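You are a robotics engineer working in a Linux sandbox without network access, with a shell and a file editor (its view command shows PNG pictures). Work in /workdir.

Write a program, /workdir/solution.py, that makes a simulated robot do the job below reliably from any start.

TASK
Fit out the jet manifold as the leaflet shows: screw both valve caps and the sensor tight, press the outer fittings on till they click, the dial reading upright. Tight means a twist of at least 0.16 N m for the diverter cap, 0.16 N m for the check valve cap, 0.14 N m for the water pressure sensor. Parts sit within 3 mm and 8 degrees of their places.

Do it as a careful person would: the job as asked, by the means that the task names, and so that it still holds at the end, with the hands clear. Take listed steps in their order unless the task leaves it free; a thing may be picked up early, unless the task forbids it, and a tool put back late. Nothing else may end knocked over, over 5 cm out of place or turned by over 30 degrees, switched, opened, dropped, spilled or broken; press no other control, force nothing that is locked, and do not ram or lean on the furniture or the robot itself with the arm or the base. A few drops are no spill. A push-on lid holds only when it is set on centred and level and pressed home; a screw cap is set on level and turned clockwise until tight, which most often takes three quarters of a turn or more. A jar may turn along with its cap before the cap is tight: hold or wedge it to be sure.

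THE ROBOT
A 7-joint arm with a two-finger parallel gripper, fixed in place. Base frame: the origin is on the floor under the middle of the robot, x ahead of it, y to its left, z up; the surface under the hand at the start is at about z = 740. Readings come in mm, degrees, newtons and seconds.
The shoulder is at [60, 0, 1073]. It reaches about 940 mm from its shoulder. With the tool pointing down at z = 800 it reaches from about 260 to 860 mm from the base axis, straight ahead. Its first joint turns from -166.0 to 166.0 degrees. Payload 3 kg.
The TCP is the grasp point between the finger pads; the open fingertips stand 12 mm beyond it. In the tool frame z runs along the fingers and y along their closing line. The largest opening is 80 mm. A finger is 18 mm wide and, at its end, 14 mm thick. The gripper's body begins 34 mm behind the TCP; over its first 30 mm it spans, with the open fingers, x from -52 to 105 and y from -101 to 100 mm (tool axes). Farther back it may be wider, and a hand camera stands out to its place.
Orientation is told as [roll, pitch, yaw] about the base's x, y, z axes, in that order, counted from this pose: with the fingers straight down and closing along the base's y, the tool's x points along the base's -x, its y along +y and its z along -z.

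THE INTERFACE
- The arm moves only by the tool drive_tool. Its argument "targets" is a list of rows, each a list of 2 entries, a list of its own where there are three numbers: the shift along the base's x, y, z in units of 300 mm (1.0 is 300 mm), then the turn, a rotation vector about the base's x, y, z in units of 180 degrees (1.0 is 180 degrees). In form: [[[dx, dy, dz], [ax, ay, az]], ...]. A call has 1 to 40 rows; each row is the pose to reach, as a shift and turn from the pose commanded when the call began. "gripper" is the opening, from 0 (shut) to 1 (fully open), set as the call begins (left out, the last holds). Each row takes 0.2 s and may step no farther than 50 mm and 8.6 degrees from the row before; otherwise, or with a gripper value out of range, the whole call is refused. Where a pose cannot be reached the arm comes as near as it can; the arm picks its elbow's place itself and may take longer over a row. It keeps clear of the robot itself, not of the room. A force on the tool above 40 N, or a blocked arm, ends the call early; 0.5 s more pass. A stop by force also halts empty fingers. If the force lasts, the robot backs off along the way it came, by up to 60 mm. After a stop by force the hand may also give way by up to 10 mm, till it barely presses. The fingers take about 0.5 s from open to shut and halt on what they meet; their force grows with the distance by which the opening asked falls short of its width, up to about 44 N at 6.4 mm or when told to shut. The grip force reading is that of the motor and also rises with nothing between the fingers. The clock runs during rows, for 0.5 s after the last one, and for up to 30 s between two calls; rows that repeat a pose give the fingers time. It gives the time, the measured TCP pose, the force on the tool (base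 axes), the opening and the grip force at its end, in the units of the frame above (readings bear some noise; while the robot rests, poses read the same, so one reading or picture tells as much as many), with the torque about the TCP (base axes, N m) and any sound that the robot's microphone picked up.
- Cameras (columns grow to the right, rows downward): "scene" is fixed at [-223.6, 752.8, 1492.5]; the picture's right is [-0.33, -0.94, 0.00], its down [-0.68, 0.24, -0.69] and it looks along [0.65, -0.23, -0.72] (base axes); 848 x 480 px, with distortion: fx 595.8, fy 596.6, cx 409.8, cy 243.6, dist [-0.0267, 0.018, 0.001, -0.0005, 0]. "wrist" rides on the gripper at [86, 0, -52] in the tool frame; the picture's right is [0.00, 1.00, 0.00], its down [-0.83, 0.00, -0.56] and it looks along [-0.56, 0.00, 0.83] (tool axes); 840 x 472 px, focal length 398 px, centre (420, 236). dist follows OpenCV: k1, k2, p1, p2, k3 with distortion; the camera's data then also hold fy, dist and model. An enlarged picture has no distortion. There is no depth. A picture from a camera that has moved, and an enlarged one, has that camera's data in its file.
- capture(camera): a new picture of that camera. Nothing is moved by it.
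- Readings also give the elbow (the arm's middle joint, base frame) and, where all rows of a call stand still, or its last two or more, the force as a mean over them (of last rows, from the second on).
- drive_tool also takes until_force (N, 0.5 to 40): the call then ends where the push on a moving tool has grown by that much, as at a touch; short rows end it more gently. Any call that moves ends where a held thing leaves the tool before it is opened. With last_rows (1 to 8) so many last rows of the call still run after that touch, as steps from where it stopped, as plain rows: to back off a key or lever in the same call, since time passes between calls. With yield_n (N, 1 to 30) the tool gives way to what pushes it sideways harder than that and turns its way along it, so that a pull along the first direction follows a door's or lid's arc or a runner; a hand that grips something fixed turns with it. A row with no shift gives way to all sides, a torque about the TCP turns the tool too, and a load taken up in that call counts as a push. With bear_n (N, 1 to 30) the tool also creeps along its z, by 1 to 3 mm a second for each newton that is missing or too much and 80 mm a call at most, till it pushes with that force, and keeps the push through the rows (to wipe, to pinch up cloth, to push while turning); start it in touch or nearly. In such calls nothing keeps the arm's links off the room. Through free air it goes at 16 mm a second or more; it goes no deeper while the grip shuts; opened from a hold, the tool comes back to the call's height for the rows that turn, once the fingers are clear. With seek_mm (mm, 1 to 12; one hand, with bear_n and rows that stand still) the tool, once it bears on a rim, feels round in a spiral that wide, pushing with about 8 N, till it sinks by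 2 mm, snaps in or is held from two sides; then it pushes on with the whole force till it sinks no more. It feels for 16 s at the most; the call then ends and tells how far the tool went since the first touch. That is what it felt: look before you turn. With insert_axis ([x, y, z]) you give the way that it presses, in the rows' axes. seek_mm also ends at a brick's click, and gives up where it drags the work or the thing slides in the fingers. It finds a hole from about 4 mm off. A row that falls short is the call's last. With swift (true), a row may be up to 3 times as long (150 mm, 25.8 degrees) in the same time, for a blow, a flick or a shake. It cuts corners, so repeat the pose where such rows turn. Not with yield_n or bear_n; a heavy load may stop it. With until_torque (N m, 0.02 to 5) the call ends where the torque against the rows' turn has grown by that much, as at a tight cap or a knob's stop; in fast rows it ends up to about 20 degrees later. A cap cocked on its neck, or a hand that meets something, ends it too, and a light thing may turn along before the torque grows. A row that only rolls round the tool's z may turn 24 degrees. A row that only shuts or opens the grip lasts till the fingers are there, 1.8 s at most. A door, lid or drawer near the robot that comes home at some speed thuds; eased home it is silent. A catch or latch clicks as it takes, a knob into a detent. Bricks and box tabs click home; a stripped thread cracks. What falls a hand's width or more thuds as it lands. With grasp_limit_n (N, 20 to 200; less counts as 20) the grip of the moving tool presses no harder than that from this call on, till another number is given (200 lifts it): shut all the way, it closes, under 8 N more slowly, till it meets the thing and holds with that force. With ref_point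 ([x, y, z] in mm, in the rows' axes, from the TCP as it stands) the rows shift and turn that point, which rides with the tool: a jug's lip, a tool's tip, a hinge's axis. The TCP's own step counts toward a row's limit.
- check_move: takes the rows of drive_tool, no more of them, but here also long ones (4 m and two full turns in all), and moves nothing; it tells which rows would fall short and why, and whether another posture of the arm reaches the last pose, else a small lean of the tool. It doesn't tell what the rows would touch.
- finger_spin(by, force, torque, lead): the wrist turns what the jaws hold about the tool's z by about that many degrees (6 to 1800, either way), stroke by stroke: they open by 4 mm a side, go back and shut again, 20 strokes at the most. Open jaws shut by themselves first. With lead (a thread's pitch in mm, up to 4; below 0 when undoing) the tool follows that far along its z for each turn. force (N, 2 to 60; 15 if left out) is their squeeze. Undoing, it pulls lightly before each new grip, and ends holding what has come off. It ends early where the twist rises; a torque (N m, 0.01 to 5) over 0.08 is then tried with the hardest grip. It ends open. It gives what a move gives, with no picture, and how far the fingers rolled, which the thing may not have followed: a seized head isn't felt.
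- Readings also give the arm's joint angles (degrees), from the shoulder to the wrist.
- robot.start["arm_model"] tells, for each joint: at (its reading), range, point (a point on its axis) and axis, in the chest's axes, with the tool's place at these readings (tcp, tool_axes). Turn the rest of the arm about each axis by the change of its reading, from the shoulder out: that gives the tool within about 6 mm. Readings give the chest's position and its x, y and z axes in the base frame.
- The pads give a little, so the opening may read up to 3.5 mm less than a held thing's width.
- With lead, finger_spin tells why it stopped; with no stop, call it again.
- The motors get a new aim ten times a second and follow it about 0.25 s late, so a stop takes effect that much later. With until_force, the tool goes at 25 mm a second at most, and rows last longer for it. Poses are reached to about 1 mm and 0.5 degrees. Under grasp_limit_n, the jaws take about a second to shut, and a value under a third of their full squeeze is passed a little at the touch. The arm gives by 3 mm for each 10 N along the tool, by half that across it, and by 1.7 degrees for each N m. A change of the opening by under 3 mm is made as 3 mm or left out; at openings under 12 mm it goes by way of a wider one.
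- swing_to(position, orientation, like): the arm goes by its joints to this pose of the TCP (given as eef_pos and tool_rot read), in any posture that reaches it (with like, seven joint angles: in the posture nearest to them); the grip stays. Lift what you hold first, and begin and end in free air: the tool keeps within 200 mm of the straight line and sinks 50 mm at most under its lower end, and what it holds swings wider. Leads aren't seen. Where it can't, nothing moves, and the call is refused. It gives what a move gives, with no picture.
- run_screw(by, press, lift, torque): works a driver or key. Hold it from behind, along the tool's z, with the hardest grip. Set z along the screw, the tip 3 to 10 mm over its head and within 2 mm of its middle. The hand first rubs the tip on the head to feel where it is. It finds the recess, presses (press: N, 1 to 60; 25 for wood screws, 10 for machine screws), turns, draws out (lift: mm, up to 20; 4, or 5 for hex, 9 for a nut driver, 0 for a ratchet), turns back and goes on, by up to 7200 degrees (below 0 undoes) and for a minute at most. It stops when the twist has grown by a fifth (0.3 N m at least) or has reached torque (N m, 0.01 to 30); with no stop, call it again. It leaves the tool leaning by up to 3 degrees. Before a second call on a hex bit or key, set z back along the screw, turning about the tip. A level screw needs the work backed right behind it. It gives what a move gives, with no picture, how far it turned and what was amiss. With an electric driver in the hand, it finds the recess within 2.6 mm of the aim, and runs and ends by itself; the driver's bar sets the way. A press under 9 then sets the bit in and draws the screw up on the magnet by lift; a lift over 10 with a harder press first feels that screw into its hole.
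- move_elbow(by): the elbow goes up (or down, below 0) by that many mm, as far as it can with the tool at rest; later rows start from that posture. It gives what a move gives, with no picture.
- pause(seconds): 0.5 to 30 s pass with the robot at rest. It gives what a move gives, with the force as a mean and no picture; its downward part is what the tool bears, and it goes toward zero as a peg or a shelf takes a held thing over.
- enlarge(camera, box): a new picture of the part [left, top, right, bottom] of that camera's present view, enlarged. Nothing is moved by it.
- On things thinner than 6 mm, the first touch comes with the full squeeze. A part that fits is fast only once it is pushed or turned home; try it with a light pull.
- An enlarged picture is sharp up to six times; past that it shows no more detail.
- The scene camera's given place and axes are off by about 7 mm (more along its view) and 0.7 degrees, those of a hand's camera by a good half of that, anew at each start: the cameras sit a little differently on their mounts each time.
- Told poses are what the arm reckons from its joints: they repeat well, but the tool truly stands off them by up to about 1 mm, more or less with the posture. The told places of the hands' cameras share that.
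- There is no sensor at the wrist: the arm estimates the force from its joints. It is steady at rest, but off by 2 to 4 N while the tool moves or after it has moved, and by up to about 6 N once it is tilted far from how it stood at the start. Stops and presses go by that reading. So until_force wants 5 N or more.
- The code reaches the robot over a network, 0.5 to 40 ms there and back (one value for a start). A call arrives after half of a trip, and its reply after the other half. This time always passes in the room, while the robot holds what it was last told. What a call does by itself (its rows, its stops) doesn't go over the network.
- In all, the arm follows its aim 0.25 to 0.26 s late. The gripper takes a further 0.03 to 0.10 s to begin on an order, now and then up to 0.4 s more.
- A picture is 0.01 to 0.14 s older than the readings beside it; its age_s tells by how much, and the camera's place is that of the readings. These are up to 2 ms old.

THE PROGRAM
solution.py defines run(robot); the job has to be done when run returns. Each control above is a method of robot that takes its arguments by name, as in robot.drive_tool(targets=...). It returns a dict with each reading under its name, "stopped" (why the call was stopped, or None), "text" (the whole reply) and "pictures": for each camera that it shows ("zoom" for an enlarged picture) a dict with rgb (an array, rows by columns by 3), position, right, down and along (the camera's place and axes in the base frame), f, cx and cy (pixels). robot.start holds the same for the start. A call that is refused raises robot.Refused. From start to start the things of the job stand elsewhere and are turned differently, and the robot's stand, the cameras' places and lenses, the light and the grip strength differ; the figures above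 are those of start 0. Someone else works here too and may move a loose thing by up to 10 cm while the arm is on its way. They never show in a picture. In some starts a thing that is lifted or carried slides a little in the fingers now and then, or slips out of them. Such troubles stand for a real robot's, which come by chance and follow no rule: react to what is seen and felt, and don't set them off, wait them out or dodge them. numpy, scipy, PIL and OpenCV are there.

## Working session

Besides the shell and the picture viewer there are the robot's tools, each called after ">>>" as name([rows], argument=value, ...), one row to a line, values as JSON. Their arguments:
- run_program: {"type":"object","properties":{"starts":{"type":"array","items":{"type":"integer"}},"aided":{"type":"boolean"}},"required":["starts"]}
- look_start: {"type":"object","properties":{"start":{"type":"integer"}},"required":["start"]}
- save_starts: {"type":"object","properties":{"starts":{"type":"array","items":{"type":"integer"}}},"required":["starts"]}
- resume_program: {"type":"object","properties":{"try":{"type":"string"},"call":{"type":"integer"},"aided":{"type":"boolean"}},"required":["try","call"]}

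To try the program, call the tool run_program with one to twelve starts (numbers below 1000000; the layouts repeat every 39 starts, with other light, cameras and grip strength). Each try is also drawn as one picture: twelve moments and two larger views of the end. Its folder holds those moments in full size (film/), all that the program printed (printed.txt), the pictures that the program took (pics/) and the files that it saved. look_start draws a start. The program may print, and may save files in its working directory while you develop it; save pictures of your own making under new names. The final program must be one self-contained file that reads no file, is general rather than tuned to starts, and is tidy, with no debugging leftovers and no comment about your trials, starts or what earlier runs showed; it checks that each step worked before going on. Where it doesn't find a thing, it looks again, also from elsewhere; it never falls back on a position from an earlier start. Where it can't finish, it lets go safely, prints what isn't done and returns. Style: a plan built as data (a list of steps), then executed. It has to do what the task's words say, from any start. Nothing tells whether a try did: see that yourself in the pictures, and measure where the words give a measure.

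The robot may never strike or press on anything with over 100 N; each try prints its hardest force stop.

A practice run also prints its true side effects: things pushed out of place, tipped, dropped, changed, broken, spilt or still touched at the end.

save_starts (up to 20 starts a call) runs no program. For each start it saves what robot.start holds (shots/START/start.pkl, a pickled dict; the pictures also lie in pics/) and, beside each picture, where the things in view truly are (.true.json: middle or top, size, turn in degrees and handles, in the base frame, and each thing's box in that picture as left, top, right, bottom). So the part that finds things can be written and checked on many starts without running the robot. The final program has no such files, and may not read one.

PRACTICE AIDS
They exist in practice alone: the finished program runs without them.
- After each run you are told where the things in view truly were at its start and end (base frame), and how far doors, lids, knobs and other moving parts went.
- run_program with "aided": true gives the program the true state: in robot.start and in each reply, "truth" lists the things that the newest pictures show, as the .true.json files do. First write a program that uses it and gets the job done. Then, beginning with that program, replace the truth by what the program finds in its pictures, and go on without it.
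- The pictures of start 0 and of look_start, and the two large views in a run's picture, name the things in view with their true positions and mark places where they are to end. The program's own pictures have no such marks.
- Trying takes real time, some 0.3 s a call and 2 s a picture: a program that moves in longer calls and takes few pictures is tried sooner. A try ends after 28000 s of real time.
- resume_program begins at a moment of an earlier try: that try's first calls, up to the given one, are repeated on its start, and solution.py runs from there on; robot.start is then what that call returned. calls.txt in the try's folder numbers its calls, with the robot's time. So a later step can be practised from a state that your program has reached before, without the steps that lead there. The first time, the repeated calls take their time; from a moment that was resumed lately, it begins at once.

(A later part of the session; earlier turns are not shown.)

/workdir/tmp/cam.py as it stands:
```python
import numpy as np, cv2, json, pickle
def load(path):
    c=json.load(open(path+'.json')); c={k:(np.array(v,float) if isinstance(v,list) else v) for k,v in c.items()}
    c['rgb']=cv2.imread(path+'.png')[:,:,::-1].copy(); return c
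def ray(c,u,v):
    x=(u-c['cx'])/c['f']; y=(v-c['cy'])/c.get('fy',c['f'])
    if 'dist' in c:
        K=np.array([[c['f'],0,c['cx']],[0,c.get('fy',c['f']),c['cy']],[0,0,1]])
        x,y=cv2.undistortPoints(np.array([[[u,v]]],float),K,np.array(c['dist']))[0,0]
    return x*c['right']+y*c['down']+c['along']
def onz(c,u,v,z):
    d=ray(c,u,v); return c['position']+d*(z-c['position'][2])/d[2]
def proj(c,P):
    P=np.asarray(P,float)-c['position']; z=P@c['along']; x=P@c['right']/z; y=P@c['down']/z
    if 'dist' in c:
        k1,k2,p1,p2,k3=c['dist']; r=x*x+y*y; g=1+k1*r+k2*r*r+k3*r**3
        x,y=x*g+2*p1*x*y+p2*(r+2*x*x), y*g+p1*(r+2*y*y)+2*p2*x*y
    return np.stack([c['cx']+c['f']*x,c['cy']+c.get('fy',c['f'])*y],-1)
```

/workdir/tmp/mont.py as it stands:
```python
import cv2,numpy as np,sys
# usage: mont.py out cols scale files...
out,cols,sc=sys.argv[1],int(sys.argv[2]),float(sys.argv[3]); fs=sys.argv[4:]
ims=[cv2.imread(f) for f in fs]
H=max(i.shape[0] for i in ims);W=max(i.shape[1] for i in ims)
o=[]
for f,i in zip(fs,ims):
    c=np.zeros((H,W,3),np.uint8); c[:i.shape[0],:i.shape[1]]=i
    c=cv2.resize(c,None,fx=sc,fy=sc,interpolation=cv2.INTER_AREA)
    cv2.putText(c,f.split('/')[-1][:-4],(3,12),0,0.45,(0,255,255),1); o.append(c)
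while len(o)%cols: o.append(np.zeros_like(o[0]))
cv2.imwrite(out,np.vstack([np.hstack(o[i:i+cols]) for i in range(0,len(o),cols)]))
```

View /workdir/tmp/a.png

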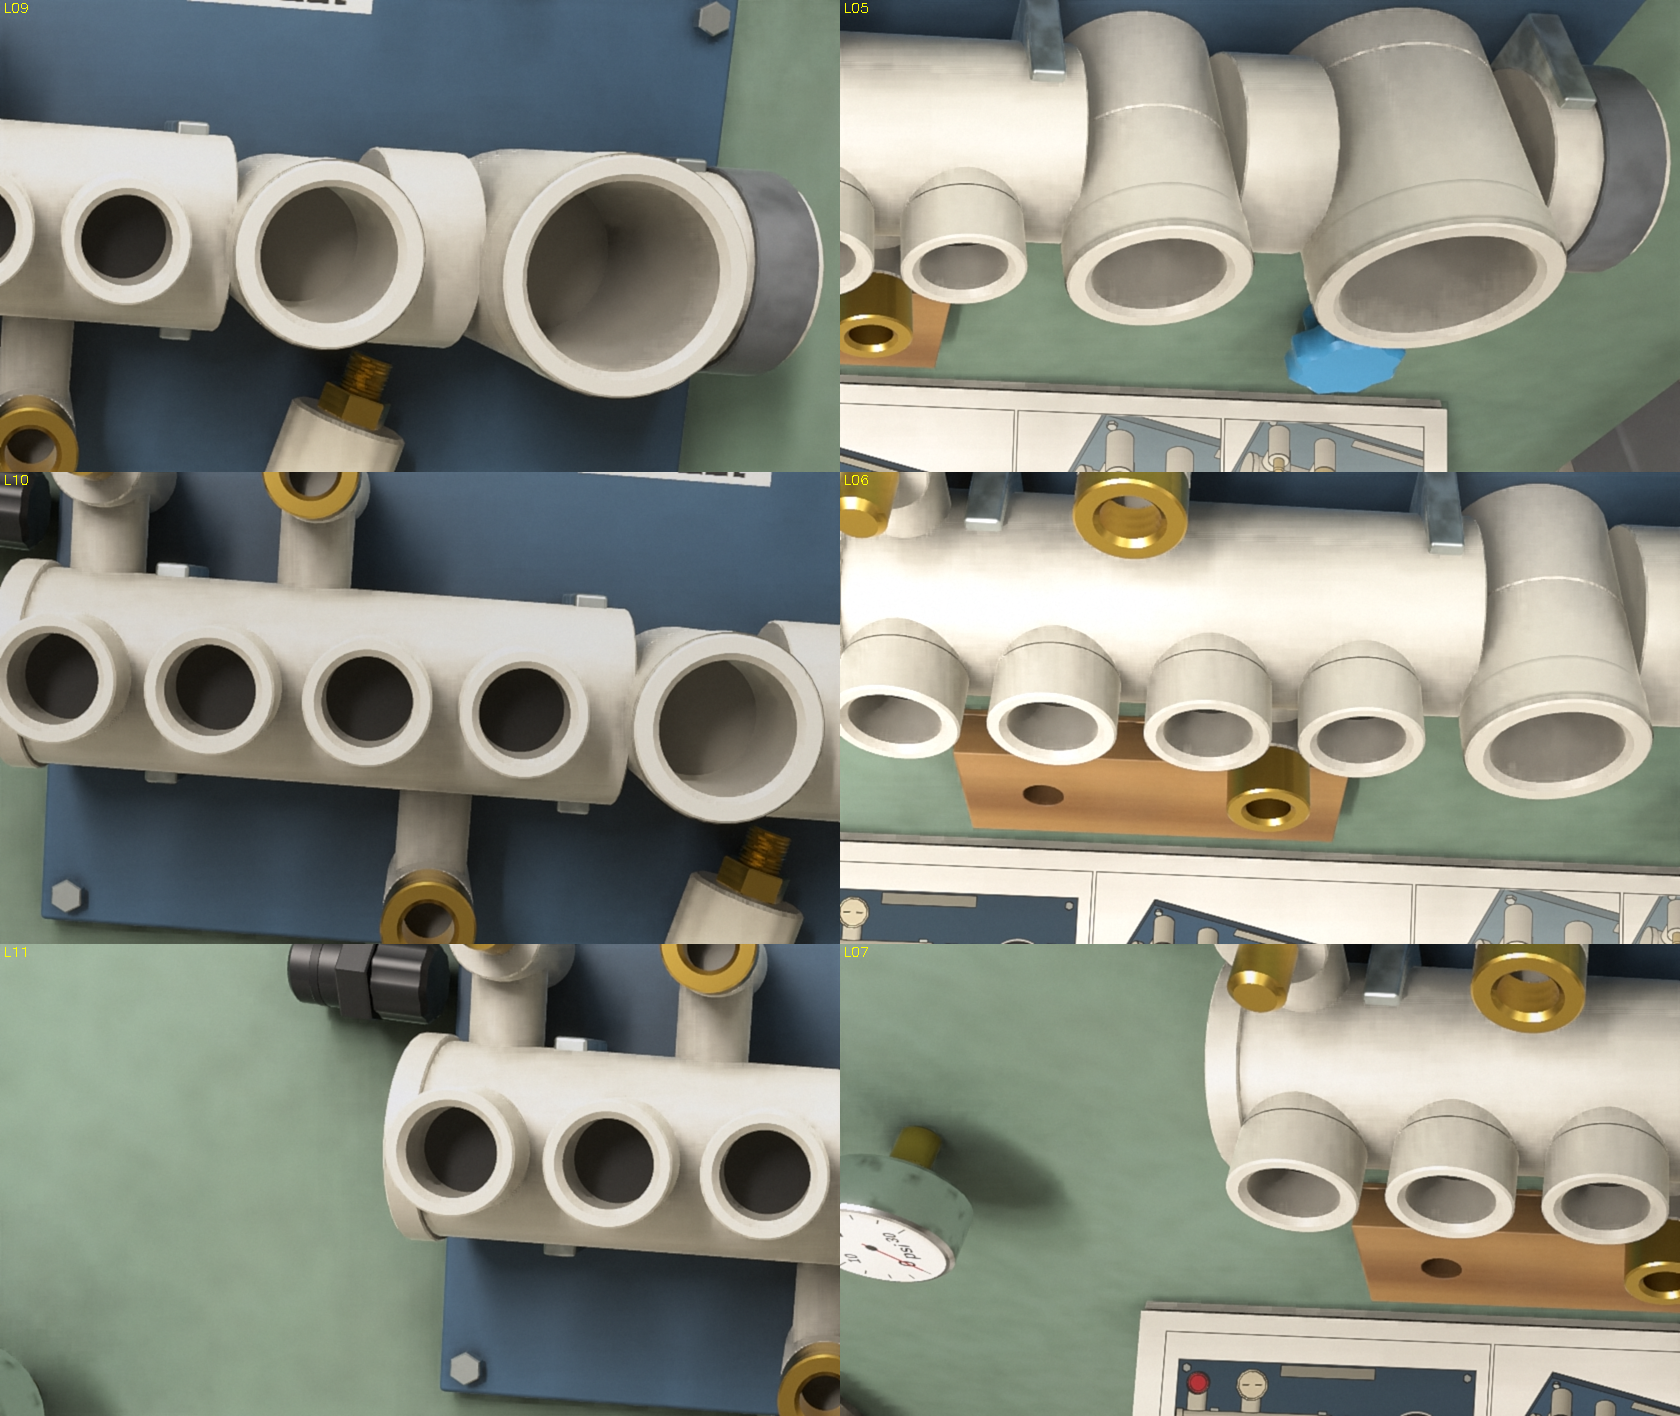

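```bash
cd /workdir; cat > tmp/t.py <<'E'
import pickle,cv2,numpy as np,sys
from scipy.optimize import least_squares
from scipy.spatial.transform import Rotation as Rot
log=pickle.load(open('runs/007_start5/log.pkl','rb'))
obs={0:dict(P4=(297,233),P3=(347,237),P2=(401,240),P1=(453,243),chk=(519,246),div=(614,252),gau=(422,290),sen=(378,157),nip=(294,155),b1=(291,106),b2=(675,133),h1=(343,313),h2=(420,316),c1=(283,94),c2=(687,120),w1=(314,300),w2=(449,308),l1=(234,340)),
8:dict(P4=(297,226),P3=(348,230),P2=(400,234),P1=(452,238),chk=(521,243),div=(621,250),gau=(421,309),sen=(381,156),nip=(308,151),b2=(651,164),b3=(630,323),b4=(301,300),h1=(330,373),h2=(418,380),c3=(636,332),c4=(293,307),w1=(300,339),w2=(452,351)),
16:dict(P4=(427,109),P3=(422,168),P2=(418,217),P1=(415,261),chk=(413,308),div=(408,360),gau=(343,221),sen=(499,185),nip=(516,109),b4=(329,55),b1=(526,70),h1=(240,97),h2=(259,194),c4=(318,42),c1=(540,57)),
24:dict(P1=(431,211),P2=(427,254),P3=(423,293),P4=(420,328),chk=(441,143),gau=(505,227),sen=(354,257),nip=(357,309),h2=(586,201),h1=(562,274),l1=(586,345))}
names=sorted({n for o in obs.values() for n in o})
def pr(c,x,P):
    A=np.stack([c['right'],c['down'],c['along']],1); p=c['position']+A@x[:3]; A=A@Rot.from_rotvec(x[3:6],degrees=True).as_matrix()
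    q=(P-p)@A; return np.stack([c['cx']+c['f']*q[...,0]/q[...,2],c['cy']+c['f']*q[...,1]/q[...,2]],-1)
def res(x):
    r=[x[:3]/4,x[3:6]/.4]
    for i,o in obs.items():
        for n,uv in o.items(): k=names.index(n); r.append(pr(log[i][3],x,x[6+3*k:9+3*k])-uv)
    return np.concatenate(r)
x=np.r_[np.zeros(6),np.tile([712,-92,800],len(names))]
s=least_squares(res,x,loss='soft_l1'); x=s.x; print(x[:6].round(2),np.abs(s.fun).mean())
P={n:x[6+3*k:9+3*k] for k,n in enumerate(names)}
d=P['P4']-P['div']; yaw=np.arctan2(d[1],d[0]); print(np.degrees(yaw),P['div'])
R=Rot.from_euler('z',yaw).as_matrix()
for n in names: print(n,((P[n]-np.r_[P['div'][:2],740])@R).round(1))
for n,q in dict(leaf=[994,-65,873],stand=[837,-122,748],cap=[595,-397,772]).items(): print(n,((np.array(q)-np.r_[P['div'][:2],740])@R).round(1))
for i in (0,8,16): 
    n,p,Rt,c=log[i]; print(((c['position']-p)@Rt).round(2),(np.stack([c['right'],c['down'],c['along']],1).T@Rt).round(4).tolist(),c['f'],c['cx'],c['cy'])
print({k:v for k,v in log[1][3].items() if k!='rgb'})
E
python3 tmp/t.py
```

```text
[-1.32  6.92  0.14  0.29 -0.25  0.19] 0.6083795457871294
-90.34968745878844 [716.69210234  38.1987124  808.0062317 ]
P1 [ 1.104e+02 -1.000e-01  7.070e+01]
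P2 [144.8   0.2  69.9]
P3 [179.3  -0.   70.9]
P4 [213.1  -0.   70.3]
b1 [225.7 -64.8  10.4]
b2 [-45.2 -65.5  10.6]
b3 [ 76.3   5.5 227.6]
b4 [225.4  64.4   9. ]
c1 [232.7 -72.2   6.6]
c2 [ -3.2 -92.8  77.2]
c3 [193.8 -52.2 434.4]
c4 [232.3  71.3   7. ]
chk [65.8 -0.1 70.2]
div [ 0.  0. 68.]
gau [127.6  52.4  56.4]
h1 [196.7 122.8  16.6]
h2 [124.3 122.   16.6]
l1 [318.  190.2  -6.2]
nip [212.6 -50.3  57.4]
sen [162.5 -50.9  54.4]
w1 [215.4  86.7  40.2]
w2 [101.6  87.   40.6]
leaf [101.5 277.9 133. ]
stand [159.5 121.3   8. ]
cap [ 435.9 -119.    32. ]
[ 85.89  -0.11 -52.1 ] [[-0.0005, 1.0, 0.0008], [-0.8271, 0.0001, -0.562], [-0.5621, -0.0009, 0.8271]] 397.7 420.0 236.0
[ 86.08  -0.18 -52.44] [[-0.0003, 1.0, 0.0015], [-0.8275, 0.0007, -0.5615], [-0.5614, -0.0013, 0.8275]] 397.7 420.0 236.0
[ 86.64  -0.56 -52.05] [[0.0007, 1.0, -0.0003], [-0.828, 0.0005, -0.5608], [-0.5607, 0.0006, 0.828]] 397.7 420.0 236.0
{'position': array([ 561.3, -101.7, 1023.5]), 'right': array([-0.0693,  0.9976, -0.0025]), 'down': array([0.827 , 0.0589, 0.5591]), 'along': array([ 0.558 ,  0.0367, -0.8291]), 'f': 1188.0, 'cx': 25.7, 'cy': 236.0, 'age_s': 0.024}
```

```bash
cd /workdir; cat > tmp/geo.py <<'E'
import pickle,cv2,numpy as np,sys
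from scipy.optimize import least_squares
from scipy.spatial.transform import Rotation as Rot
log=pickle.load(open('runs/007_start5/log.pkl','rb'))
def campose(c,x):
    A=np.stack([c['right'],c['down'],c['along']],1); p=c['position']+A@x[:3]; return p,A@Rot.from_rotvec(x[3:6],degrees=True).as_matrix()
def pr(c,x,P):
    p,A=campose(c,x); q=(P-p)@A; return np.stack([c['cx']+c['f']*q[...,0]/q[...,2],c['cy']+c['f']*q[...,1]/q[...,2]],-1)
# name: X,Y,Z,r,polarity
C=dict(div=[0,0,68,21,1],chk=[66,0,69,15.5,1],P1=[110.4,0,69,10,1],P2=[144.8,0,69,10,1],P3=[179.2,0,69,10,1],P4=[213.2,0,69,10,1])
names=list(C)
th=np.linspace(0,2*np.pi,48,endpoint=False); U=np.stack([np.cos(th),np.sin(th),0*th],1)
def world(x,k,dr=0):
    g=x[10+4*k:14+4*k]; R=Rot.from_euler('z',x[9],degrees=True).as_matrix()
    return (g[:3]+(g[3]+dr)*U)@R.T+np.r_[x[6:8],740+x[8]]
x=np.r_[-1.3,6.9,.1,.29,-.25,.19,716.7,38.2,0,-90.35,np.concatenate([C[n][:4] for n in names])]
views=[i for i in range(32)]
G={i:cv2.GaussianBlur(log[i][3]['rgb'].astype(np.float32).mean(2),(0,0),.8) for i in views}
for L in (2.5,1.5,1,.7,.7):
    M=[]
    for i in views:
        c=log[i][3]
        for k in range(len(names)):
            a=pr(c,x,world(x,k)); t=np.roll(a,-1,0)-np.roll(a,1,0); n=np.stack([t[:,1],-t[:,0]],1); n/=np.linalg.norm(n,axis=1)[:,None]
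            n*=np.sign(((pr(c,x,world(x,k,1))-a)*n).sum(1))[:,None]
            l=int(L*c['f']/270)+1; s=np.arange(-l-1,l+2); q=(a[:,None]+s[None,:,None]*n[:,None]-.5).astype(np.float32)
            pf=cv2.remap(G[i],q[...,0],q[...,1],cv2.INTER_LINEAR); d=np.gradient(pf,axis=1); j=d[:,1:-1].argmax(1)+1; r=np.arange(len(j))
            y0,y1,y2=d[r,j-1],d[r,j],d[r,j+1]; off=s[j]+np.clip(.5*(y0-y2)/(y0-2*y1+y2-1e-9),-.5,.5)
            ok=(y1>4)&(a[:,0]>l+2)&(a[:,0]<838-l)&(a[:,1]>l+2)&(a[:,1]<470-l)
            if ok.sum()>20: M.append((i,k,ok,a+off[:,None]*n,n))
    def res(y):
        r=[y[:3]/40,y[3:6]/4,[y[8]*100,y[10]*100,y[11]*100,y[11+4*5]*100]]
        for i,k,ok,b,n in M: c=log[i][3]; r.append(((pr(c,y,world(y,k))-b)*n).sum(1)[ok]*270/c['f']*5)
        return np.concatenate(r)
    s=least_squares(res,x,loss='soft_l1',max_nfev=15); x=s.x; print(L,len(M),np.abs(s.fun).mean()/5,x[:10].round(2))
print(x[10:].reshape(-1,4).round(2))
for i in range(0,32,4):
    A=[];B=[]
    for ii,k,ok,b,n in M:
        if i<=ii<i+4: c=log[ii][3]; A.append(n[ok]); B.append(((b-pr(c,x,world(x,k)))*n).sum(1)[ok]*270/c['f'])
    print(i,np.linalg.lstsq(np.vstack(A),np.concatenate(B))[0].round(2))
np.save('tmp/x5.npy',x)
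E
python3 tmp/geo.py
```

```text
2.5 124 0.24942462745485497 [-1.1300e+00  4.3600e+00 -1.7400e+00 -1.1000e-01 -3.6000e-01 -8.0000e-02
  7.1517e+02  3.7320e+01  1.0400e+00 -9.0070e+01]
1.5 127 0.2033213518179348 [-1.4300e+00  3.9900e+00 -1.2700e+00 -1.7000e-01 -2.9000e-01 -1.6000e-01
  7.1483e+02  3.7300e+01  0.0000e+00 -8.9870e+01]
1 127 0.1751436677222186 [-1.2300e+00  3.8800e+00  9.6800e+00 -1.7000e-01 -3.3000e-01 -1.4000e-01
  7.1482e+02  3.2050e+01 -0.0000e+00 -8.9900e+01]
0.7 127 0.17098999023423034 [-1.2000e+00  3.8800e+00  9.9300e+00 -1.7000e-01 -3.3000e-01 -1.4000e-01
  7.1483e+02  3.1930e+01 -0.0000e+00 -8.9910e+01]
0.7 127 0.17059160750380303 [-1.2000e+00  3.8800e+00  9.9300e+00 -1.7000e-01 -3.3000e-01 -1.4000e-01
  7.1483e+02  3.1930e+01  0.0000e+00 -8.9910e+01]
[[ 0.0000e+00 -0.0000e+00  7.0460e+01  2.0250e+01]
 [ 6.2150e+01  1.0000e-02  7.0450e+01  1.4450e+01]
 [ 1.0490e+02  5.0000e-02  7.0460e+01  9.5500e+00]
 [ 1.3792e+02  4.0000e-02  7.0520e+01  9.5300e+00]
 [ 1.7097e+02  3.0000e-02  7.0560e+01  9.5400e+00]
 [ 2.0399e+02  0.0000e+00  7.0670e+01  9.5200e+00]]
0 [0.04 0.23]
4 [ 0.01 -0.01]
8 [0.01 0.  ]
12 [ 0.11 -0.12]
16 [-0.   -0.09]
20 [-0.1  -0.12]
24 [-0.03 -0.05]
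28 [-0.21  0.22]
```

```bash
cd /workdir; sed -e 's/y\[11+4\*5\]\*100\]/y[11+4*5]*100,(y[10+4*5]-210)*1000]/' -e 's/^C=dict.*/C=dict(div=[0,0,71,20.8,1],chk=[64,0,71,14.9,1],P1=[108,0,71,9.8,1],P2=[142,0,71,9.8,1],P3=[176,0,71,9.8,1],P4=[210,0,71,9.8,1])/' -e 's/^x=np.r_.*/x=np.r_[-1.2,3.9,2,-.17,-.33,-.14,714.9,35.5,0,-89.9,np.concatenate([C[n][:4] for n in names])]/' -e 's/for L in (2.5,1.5,1,.7,.7)/for L in (1.5,1,.7,.7)/' -e 's/max_nfev=15/max_nfev=30,x_scale="jac"/' tmp/geo.py > tmp/geo2.py; python3 tmp/geo2.py
cat > tmp/ortho.py <<'E'
# resample pictures onto a plane of the manifold frame, with a mm grid
import pickle,cv2,numpy as np,sys
from scipy.spatial.transform import Rotation as Rot
log=pickle.load(open('runs/007_start5/log.pkl','rb')); x=np.load('tmp/x5.npy')
RM=Rot.from_euler('z',x[9],degrees=True).as_matrix(); OM=np.r_[x[6:8],740]
def campose(c):
    A=np.stack([c['right'],c['down'],c['along']],1); p=c['position']+A@x[:3]; return p,A@Rot.from_rotvec(x[3:6],degrees=True).as_matrix()
def pr(c,P):
    p,A=campose(c); q=(P-p)@A; return np.stack([c['cx']+c['f']*q[...,0]/q[...,2],c['cy']+c['f']*q[...,1]/q[...,2]],-1)
def mray(i,u,v):
    c=log[i][3]; p,A=campose(c); return (p-OM)@RM,(A@np.array([(u-c['cx'])/c['f'],(v-c['cy'])/c['f'],1]))@RM
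def mon(i,u,v,ax,val):
    o,d=mray(i,u,v); return (o+d*(val-o[ax])/d[ax]).round(1)
def tri(*obs):
    A=np.zeros((3,3));b=np.zeros(3)
    for o in obs:
        p,d=mray(*o); d/=np.linalg.norm(d); Q=np.eye(3)-np.outer(d,d); A+=Q; b+=Q@p
    return np.linalg.solve(A,b).round(1)
E
cat > tmp/t.py <<'E'
exec(open('tmp/ortho.py').read())
print('gau',tri((0,422,290),(8,421,309),(16,343,221),(24,505,227),(6,428,333),(10,428,450)))
print('sen',tri((0,378,157),(8,381,156),(16,499,185),(24,354,257),(6,291,43),(7,688,48)))
print('nip',tri((0,294,155),(8,308,151),(16,516,109),(24,357,309),(7,418,51)))
print('plate',[mon(*o,2,8) for o in ((0,283,96),(0,687,122),(8,636,332),(8,293,307),(16,318,42),(16,540,58),(11,441,447),(10,41,444))])
print('label',[mon(*o,2,8) for o in ((0,423,107),(0,552,116),(0,551,131),(0,422,122))])
print('block',[mon(*o,2,16) for o in ((8,300,339),(8,452,351),(8,450,410),(8,297,400),(8,330,373),(8,418,380))])
print('leaf',[mon(*o,2,0) for o in ((0,234,340),(24,586,345),(5,607,402),(7,304,357))])
print('table end',[mon(*o,2,0) for o in ((16,300,410),(16,560,420),(8,838,150),(8,790,410))])
print('pipe',[mon(*o,2,38) for o in ((10,200,107),(10,200,305),(9,822,270),(11,384,200),(9,420,150),(9,420,347))])
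E
python3 tmp/t.py
```

```text
1.5 127 0.22893279620906828 [-1.1400e+00  3.8500e+00  2.2600e+00 -1.9000e-01 -3.5000e-01 -9.0000e-02
  7.1494e+02  3.5560e+01  0.0000e+00 -8.9940e+01]
1 127 0.1800786505468943 [-1.280e+00  3.960e+00  2.280e+00 -1.700e-01 -3.200e-01 -1.300e-01
  7.149e+02  3.559e+01  0.000e+00 -8.990e+01]
0.7 127 0.17191029826269805 [-1.2700e+00  3.9500e+00  2.2800e+00 -1.7000e-01 -3.2000e-01 -1.3000e-01
  7.1491e+02  3.5590e+01  0.0000e+00 -8.9910e+01]
0.7 127 0.1713692491038857 [-1.2700e+00  3.9600e+00  2.2800e+00 -1.7000e-01 -3.2000e-01 -1.3000e-01
  7.1491e+02  3.5590e+01 -0.0000e+00 -8.9910e+01]
[[ 0.0000e+00 -0.0000e+00  7.0780e+01  2.0850e+01]
 [ 6.3980e+01  1.0000e-02  7.0760e+01  1.4880e+01]
 [ 1.0799e+02  5.0000e-02  7.0770e+01  9.8300e+00]
 [ 1.4199e+02  4.0000e-02  7.0830e+01  9.8100e+00]
 [ 1.7601e+02  3.0000e-02  7.0870e+01  9.8200e+00]
 [ 2.1000e+02  0.0000e+00  7.0990e+01  9.8000e+00]]
0 [0.02 0.22]
4 [-0. -0.]
8 [-0.    0.02]
12 [ 0.13 -0.09]
16 [-0.   -0.11]
20 [-0.08 -0.16]
24 [-0.05 -0.05]
28 [-0.2   0.24]
gau [125.3  52.5  56.4]
sen [159.5 -50.2  54.1]
nip [209.5 -49.6  57.4]
plate [array([228.2, -70.1,   8. ]), array([-51.5, -71.6,   8. ]), array([-53.3,  71.9,   8. ]), array([229.3,  72.1,   8. ]), array([229.6,  70.9,   8. ]), array([229.5, -70.8,   8. ]), array([229.3,  71.9,   8. ]), array([229.7,  71.2,   8. ])]
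label [array([132.9, -69.2,   8. ]), array([ 43.2, -69.2,   8. ]), array([ 41.2, -58.7,   8. ]), array([132.9, -58.8,   8. ])]
block [array([220.1,  95.6,  16. ]), array([97.1, 96.3, 16. ]), array([ 94.7, 146.1,  16. ]), array([220.1, 147.1,  16. ]), array([194.4, 122.2,  16. ]), array([122.7, 122.6,  16. ])]
leaf [array([314.5, 189.7,   0. ]), array([300.9, 181.4,   0. ]), array([-112.9,  188.7,    0. ]), array([312.3, 185.1,   0. ])]
table end [array([-189.3,  128.2,    0. ]), array([-188.2, -197.3,    0. ]), array([-201.2,  -87.8,    0. ]), array([-197.9,  132.6,    0. ])]
pipe [array([185.7, -23.6,  38. ]), array([183. ,  24.6,  38. ]), array([-65. ,  -2.2,  38. ]), array([236.7,   2.4,  38. ]), array([ 36. , -24.1,  38. ]), array([30.9, 24.1, 38. ])]
```

```bash
cd /workdir
cat > tmp/findm.py <<'E'
import sys; sys.path.insert(0,'tmp')
from cam import *
from scipy.optimize import minimize
def Rz(a): a=np.radians(a); return np.array([[np.cos(a),-np.sin(a),0],[np.sin(a),np.cos(a),0],[0,0,1]])
def grid(x0,x1,y0,y1,z,s): g=np.mgrid[x0:x1+.1:s,y0:y1+.1:s].reshape(2,-1).T; return np.c_[g,np.full(len(g),z)]
th=np.linspace(0,2*np.pi,12,endpoint=False)
ring=lambda x,r,z: np.c_[x+r*np.cos(th),r*np.sin(th),np.full(12,z)]
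BL=np.vstack([grid(-48,225,-66,-66,8,13),grid(-48,225,66,66,8,13),grid(-48,225,-50,-50,8,20),grid(-48,225,50,50,8,20),grid(-49,-49,-60,60,8,15),grid(225,225,-60,60,8,15)])
GR=np.vstack([grid(-48,225,-79,-79,2,13),grid(-48,225,79,79,2,13),grid(-61,-61,-60,60,2,15),grid(237,237,-60,60,2,15)])
WH=np.vstack([ring(0,23.5,72),ring(64,17.5,72)]+[ring(x,12,72)[::2] for x in (108,142,176,210)]+[grid(90,225,-14,14,56,28),grid(46,130,-64,-64,8,8)])
DK=np.array([[x,0,70] for x in (0,64,108,142,176,210)]*3)
out={}
for i in range(39):
    c=load(f'shots/{i}/pics/000_scene'); T=json.load(open(f'shots/{i}/pics/000_scene.true.json'))['things']
    im=cv2.GaussianBlur(c['rgb'].astype(np.float32),(0,0),.8)+2; l=np.log(im); u=l[...,0]-l[...,1]; v=l[...,2]-l[...,1]
    g=(u+v<-0.15)&(u<-.05)&(v<0.0)
    H,ue,ve=np.histogram2d(u[g],v[g],40,[[-.6,.1],[-.5,.2]]); a,b=np.unravel_index(cv2.GaussianBlur(H,(0,0),1).argmax(),H.shape); u0,v0=ue[a]+.009,ve[b]+.009
    tab=(abs(u-u0)<.05)&(abs(v-v0)<.05); L0=np.median(l[...,1][tab])
    blue=((v-v0>.2)&(u-u0<0)).astype(np.float32); green=((abs(u-u0)<.1)&(abs(v-v0)<.08)).astype(np.float32); white=((u-u0>.13)&(v-v0>0)&(l[...,1]>L0-.05)).astype(np.float32)
    def score(P,maps):
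        s=0
        for Q,m in zip((BL,GR,WH,DK),maps):
            if m is None: continue
            q=proj(c,np.einsum('nij,kj->nki',np.array([Rz(a) for a in P[:,2]]),Q)+np.c_[P[:,:2],np.full(len(P),740)][:,None]).astype(np.float32)-.5
            s=s+cv2.remap(m,q[...,0],q[...,1],cv2.INTER_LINEAR).sum(1)
        return s
    cen=np.array([t['centre'] for t in T if 'size' in t]).mean(0)
    P=np.mgrid[-300:300:20,-300:300:20,-180:0:10].reshape(3,-1).T+[cen[0],cen[1],0]
    m=[cv2.GaussianBlur(k,(0,0),5) for k in (blue,green,white)]+[None]
    p=P[score(P,m).argmax()]
    for sg,st in ((3,5),(1.5,2),(1,.7)):
        m=[cv2.GaussianBlur(k,(0,0),sg) for k in (blue,green,white,-white)]
        P=p+np.mgrid[-4:5,-4:5,-4:5].reshape(3,-1).T*[st,st,st/3]; s=score(P,m); p=P[s.argmax()]
    cap=[t for t in T if t['name']=='small capacitor']
    print(i,np.round([u0,v0,np.exp(L0)],2),p.round(1),s.max().round(),[(((np.array(t['centre'])-np.r_[p[:2],740])@Rz(t['yaw'])).round(),t['yaw']) for t in cap],'robot',(-np.r_[p[:2],0]@Rz(p[2])).round()[:2])
    out[i]=p
pickle.dump(out,open('tmp/mpose.pkl','wb'))
E
python3 tmp/findm.py
```

```text
0 [-2.1000e-01 -7.0000e-02  1.3393e+02] [320.1 656.4 -45. ] 148.0 [(array([434., -95.,  32.]), -45.0)] robot [ 238. -690.]
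1 [-1.4000e-01 -1.6000e-01  1.7251e+02] [662.  251.  -90.1] 143.0 [(array([ 448., -117.,   32.]), -90.0)] robot [ 252. -661.]
2 [-1.4000e-01 -1.6000e-01  1.8893e+02] [453.  559.9 -45.8] 160.0 [] robot [  85. -715.]
3 [-1.5000e-01 -1.2000e-01  1.3113e+02] [329.6 670.8 -45. ] 152.0 [] robot [ 242. -707.]
4 [ -0.17  -0.18 138.23] [673.6 132.3 -90.7] 161.0 [(array([ 429., -129.,   32.]), -90.0)] robot [ 140. -672.]
5 [-1.4000e-01 -1.6000e-01  1.7159e+02] [708.3 -28.9 -90. ] 93.0 [] robot [ -29. -708.]
6 [-1.700e-01 -1.400e-01  1.436e+02] [661.9 275.1 -89.8] 150.0 [] robot [ 272. -663.]
7 [ -0.12  -0.18 114.19] [707.7  33.6 -89.5] 148.0 [] robot [  28. -708.]
8 [-1.9000e-01 -9.0000e-02  1.6089e+02] [661.   87.4 -89.6] 145.0 [(array([ 434., -116.,   32.]), -90.0)] robot [  82. -662.]
9 [-1.9000e-01 -1.2000e-01  1.5885e+02] [ 573.5 -387.2 -134.8] 139.0 [] robot [ 129. -680.]
10 [-1.4000e-01 -1.2000e-01  1.3679e+02] [711.4 234.5 -90.3] 150.0 [(array([ 432., -116.,   32.]), -90.0)] robot [ 239. -710.]
11 [-2.2000e-01 -9.0000e-02  1.3416e+02] [672.1  35.7 -89.8] 159.0 [] robot [  33. -672.]
12 [-1.2000e-01 -1.9000e-01  1.5362e+02] [334.3 679.2 -44.5] 115.0 [(array([ 440., -121.,   32.]), -45.0)] robot [ 238. -719.]
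13 [-1.7000e-01 -1.2000e-01  1.2243e+02] [410.4 576.8 -44.3] 158.0 [] robot [ 110. -699.]
14 [-2.100e-01 -1.100e-01  1.512e+02] [730.9 147.3 -88.8] 116.0 [] robot [ 132. -734.]
15 [ -0.15  -0.18 132.28] [350.6 619.  -44.3] 136.0 [] robot [ 182. -688.]
16 [-1.9000e-01 -1.4000e-01  1.4687e+02] [712.2  93.1 -89.5] 145.0 [(array([ 440., -117.,   32.]), -90.0)] robot [  87. -713.]
17 [-2.2000e-01 -5.0000e-02  1.4233e+02] [663.9 129.7 -89.2] 137.0 [(array([ 427., -119.,   32.]), -90.0)] robot [ 121. -666.]
18 [-2.1000e-01 -1.2000e-01  1.6275e+02] [673.6 136.  -90.2] 133.0 [] robot [ 138. -673.]
19 [-1.0000e-01 -1.6000e-01  1.4063e+02] [664.4  96.9 -90.4] 147.0 [(array([ 444., -119.,   32.]), -90.0)] robot [ 102. -664.]
20 [-1.0000e-01 -1.6000e-01  1.6301e+02] [655.6 129.1 -89.8] 153.0 [(array([ 426., -111.,   32.]), -90.0)] robot [ 126. -656.]
21 [-1.9000e-01 -1.1000e-01  1.6939e+02] [660.9 116.9 -89.5] 126.0 [(array([ 414., -116.,   32.]), -90.0)] robot [ 111. -662.]
22 [ -0.17  -0.16 145.88] [669.7 138.5 -89.8] 149.0 [] robot [ 136. -670.]
23 [-1.4000e-01 -1.9000e-01  1.5981e+02] [414.4 612.3 -46. ] 151.0 [] robot [ 153. -723.]
24 [-1.5000e-01 -1.2000e-01  1.5823e+02] [661.7 178.  -90.6] 142.0 [] robot [ 185. -660.]
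25 [-2.8000e-01 -7.0000e-02  1.4143e+02] [ 671.   109.1 -102.6] 81.0 [] robot [ 252. -631.]
26 [-1.5000e-01 -1.2000e-01  1.5522e+02] [423.7 586.7 -45. ] 166.0 [] robot [ 115. -714.]
27 [-2.1000e-01 -1.1000e-01  1.4719e+02] [410.2 604.5 -44.3] 140.0 [(array([ 434., -122.,   32.]), -45.0)] robot [ 129. -719.]
28 [-1.5000e-01 -1.2000e-01  1.4449e+02] [476.8 519.2 -44.3] 165.0 [] robot [  21. -705.]
29 [-1.0000e-01 -2.1000e-01  1.4619e+02] [671.8  31.8 -89.5] 128.0 [] robot [  26. -672.]
30 [ -0.17  -0.19 146.88] [386.  632.  -44.8] 161.0 [(array([ 421., -125.,   32.]), -45.0)] robot [ 171. -721.]
31 [-1.0000e-01 -1.9000e-01  1.4712e+02] [348.5 676.7 -45.8] 115.0 [(array([ 429., -130.,   32.]), -45.0)] robot [ 242. -722.]
32 [-1.4000e-01 -1.6000e-01  1.4664e+02] [334.4 676.4 -45. ] 150.0 [] robot [ 242. -715.]
33 [-2.2000e-01 -1.2000e-01  1.3064e+02] [676.   49.5 -91.3] 120.0 [] robot [  65. -675.]
34 [ -0.19  -0.18 151.3 ] [ 692.3 -342.6  -89.3] 88.0 [(array([   4., -147.,   32.]), -90.0)] robot [-351. -688.]
35 [-1.7000e-01 -1.2000e-01  1.5218e+02] [649.2  78.  -89.8] 163.0 [] robot [  76. -649.]
36 [-1.2000e-01 -1.9000e-01  1.4194e+02] [657.7  70.6 -90.3] 158.0 [] robot [  74. -657.]
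37 [-1.000e-01 -1.900e-01  1.585e+02] [344.1 690.2 -45.6] 135.0 [] robot [ 252. -729.]
38 [-2.100e-01 -1.200e-01  1.579e+02] [702.4  99.4 -89.7] 120.0 [] robot [  96. -703.]
```

```bash
cd /workdir; cat > tmp/t.py <<'E'
exec(open('tmp/ortho.py').read())
import json
T={}
for t in json.load(open('shots/5/pics/000_scene.true.json'))['things']: T.setdefault(t['name'],[]).append(t)
def rect(i,base,ax,h0,h1,w,sc=9):
    c=log[i][3]; p,A=campose(c); base=np.array(base,float); ax=np.array(ax,float)
    side=np.cross(ax,p-base); side/=np.linalg.norm(side)
    hh,ww=np.mgrid[h1:h0:-1/sc,-w:w:1/sc]
    q=pr(c,base+hh[...,None]*ax+ww[...,None]*side).astype(np.float32)-.5
    im=cv2.remap(c['rgb'][:,:,::-1],q[...,0],q[...,1],cv2.INTER_CUBIC)
    im=(255*(im/255.)**.7).astype(np.uint8)
    o=im.copy()
    for h in range(int(np.ceil(h0/5))*5,h1,5): cv2.line(o,(0,int((h1-h)*sc)),(9999,int((h1-h)*sc)),(255,0,0),1)
    for r in range(-30,31,5): cv2.line(o,(int((r+w)*sc),0),(int((r+w)*sc),9999),(255,0,0),1)
    im=cv2.addWeighted(im,.65,o,.35,0)
    for h in range(int(np.ceil(h0/10))*10,h1,10): cv2.putText(im,str(h),(0,int((h1-h)*sc)),0,.45,(0,0,255),1)
    return im
def up(i,n,h1,w,h0=-12): t=T[n][0]; return rect(i,t['centre'][:2]+[740],[0,0,1],h0,h1,w)
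def H(ims):
    h=max(i.shape[0] for i in ims); return np.hstack([np.pad(i,((0,h-i.shape[0]),(0,4),(0,0))) for i in ims])
def V(ims):
    w=max(i.shape[1] for i in ims); return np.vstack([np.pad(i,((0,4),(0,w-i.shape[1]),(0,0))) for i in ims])
def ly(i,c,az,tilt,L,w):
    a=np.array([np.cos(np.radians(az))*np.sin(np.radians(tilt)),np.sin(np.radians(az))*np.sin(np.radians(tilt)),np.cos(np.radians(tilt))]); return rect(i,np.array(c)-a*L/2,a,-5,L+5,w)
r1=H([up(33,'diverter gate',82,24,0),up(37,'check valve poppet',52,18),up(39,'coil spring',46,14),up(44,'check valve cap',45,27,-18),up(56,'drain cap',28,13),up(53,'pressure gauge',75,25,-8)])
r2=H([up(35,'stem gland',30,23,-15),up(41,'diverter cap',38,33,-22),ly(50,[492,-34,751],-173-90,96,52,17),ly(51,[675,-216,752],177-90,90,36,17),ly(54,[769,-8,763],165-90+0,90,50,18)])
cv2.imwrite('tmp/a.png',V([r1,r2]))
E
python3 tmp/t.py
```

```text
(no output)
```

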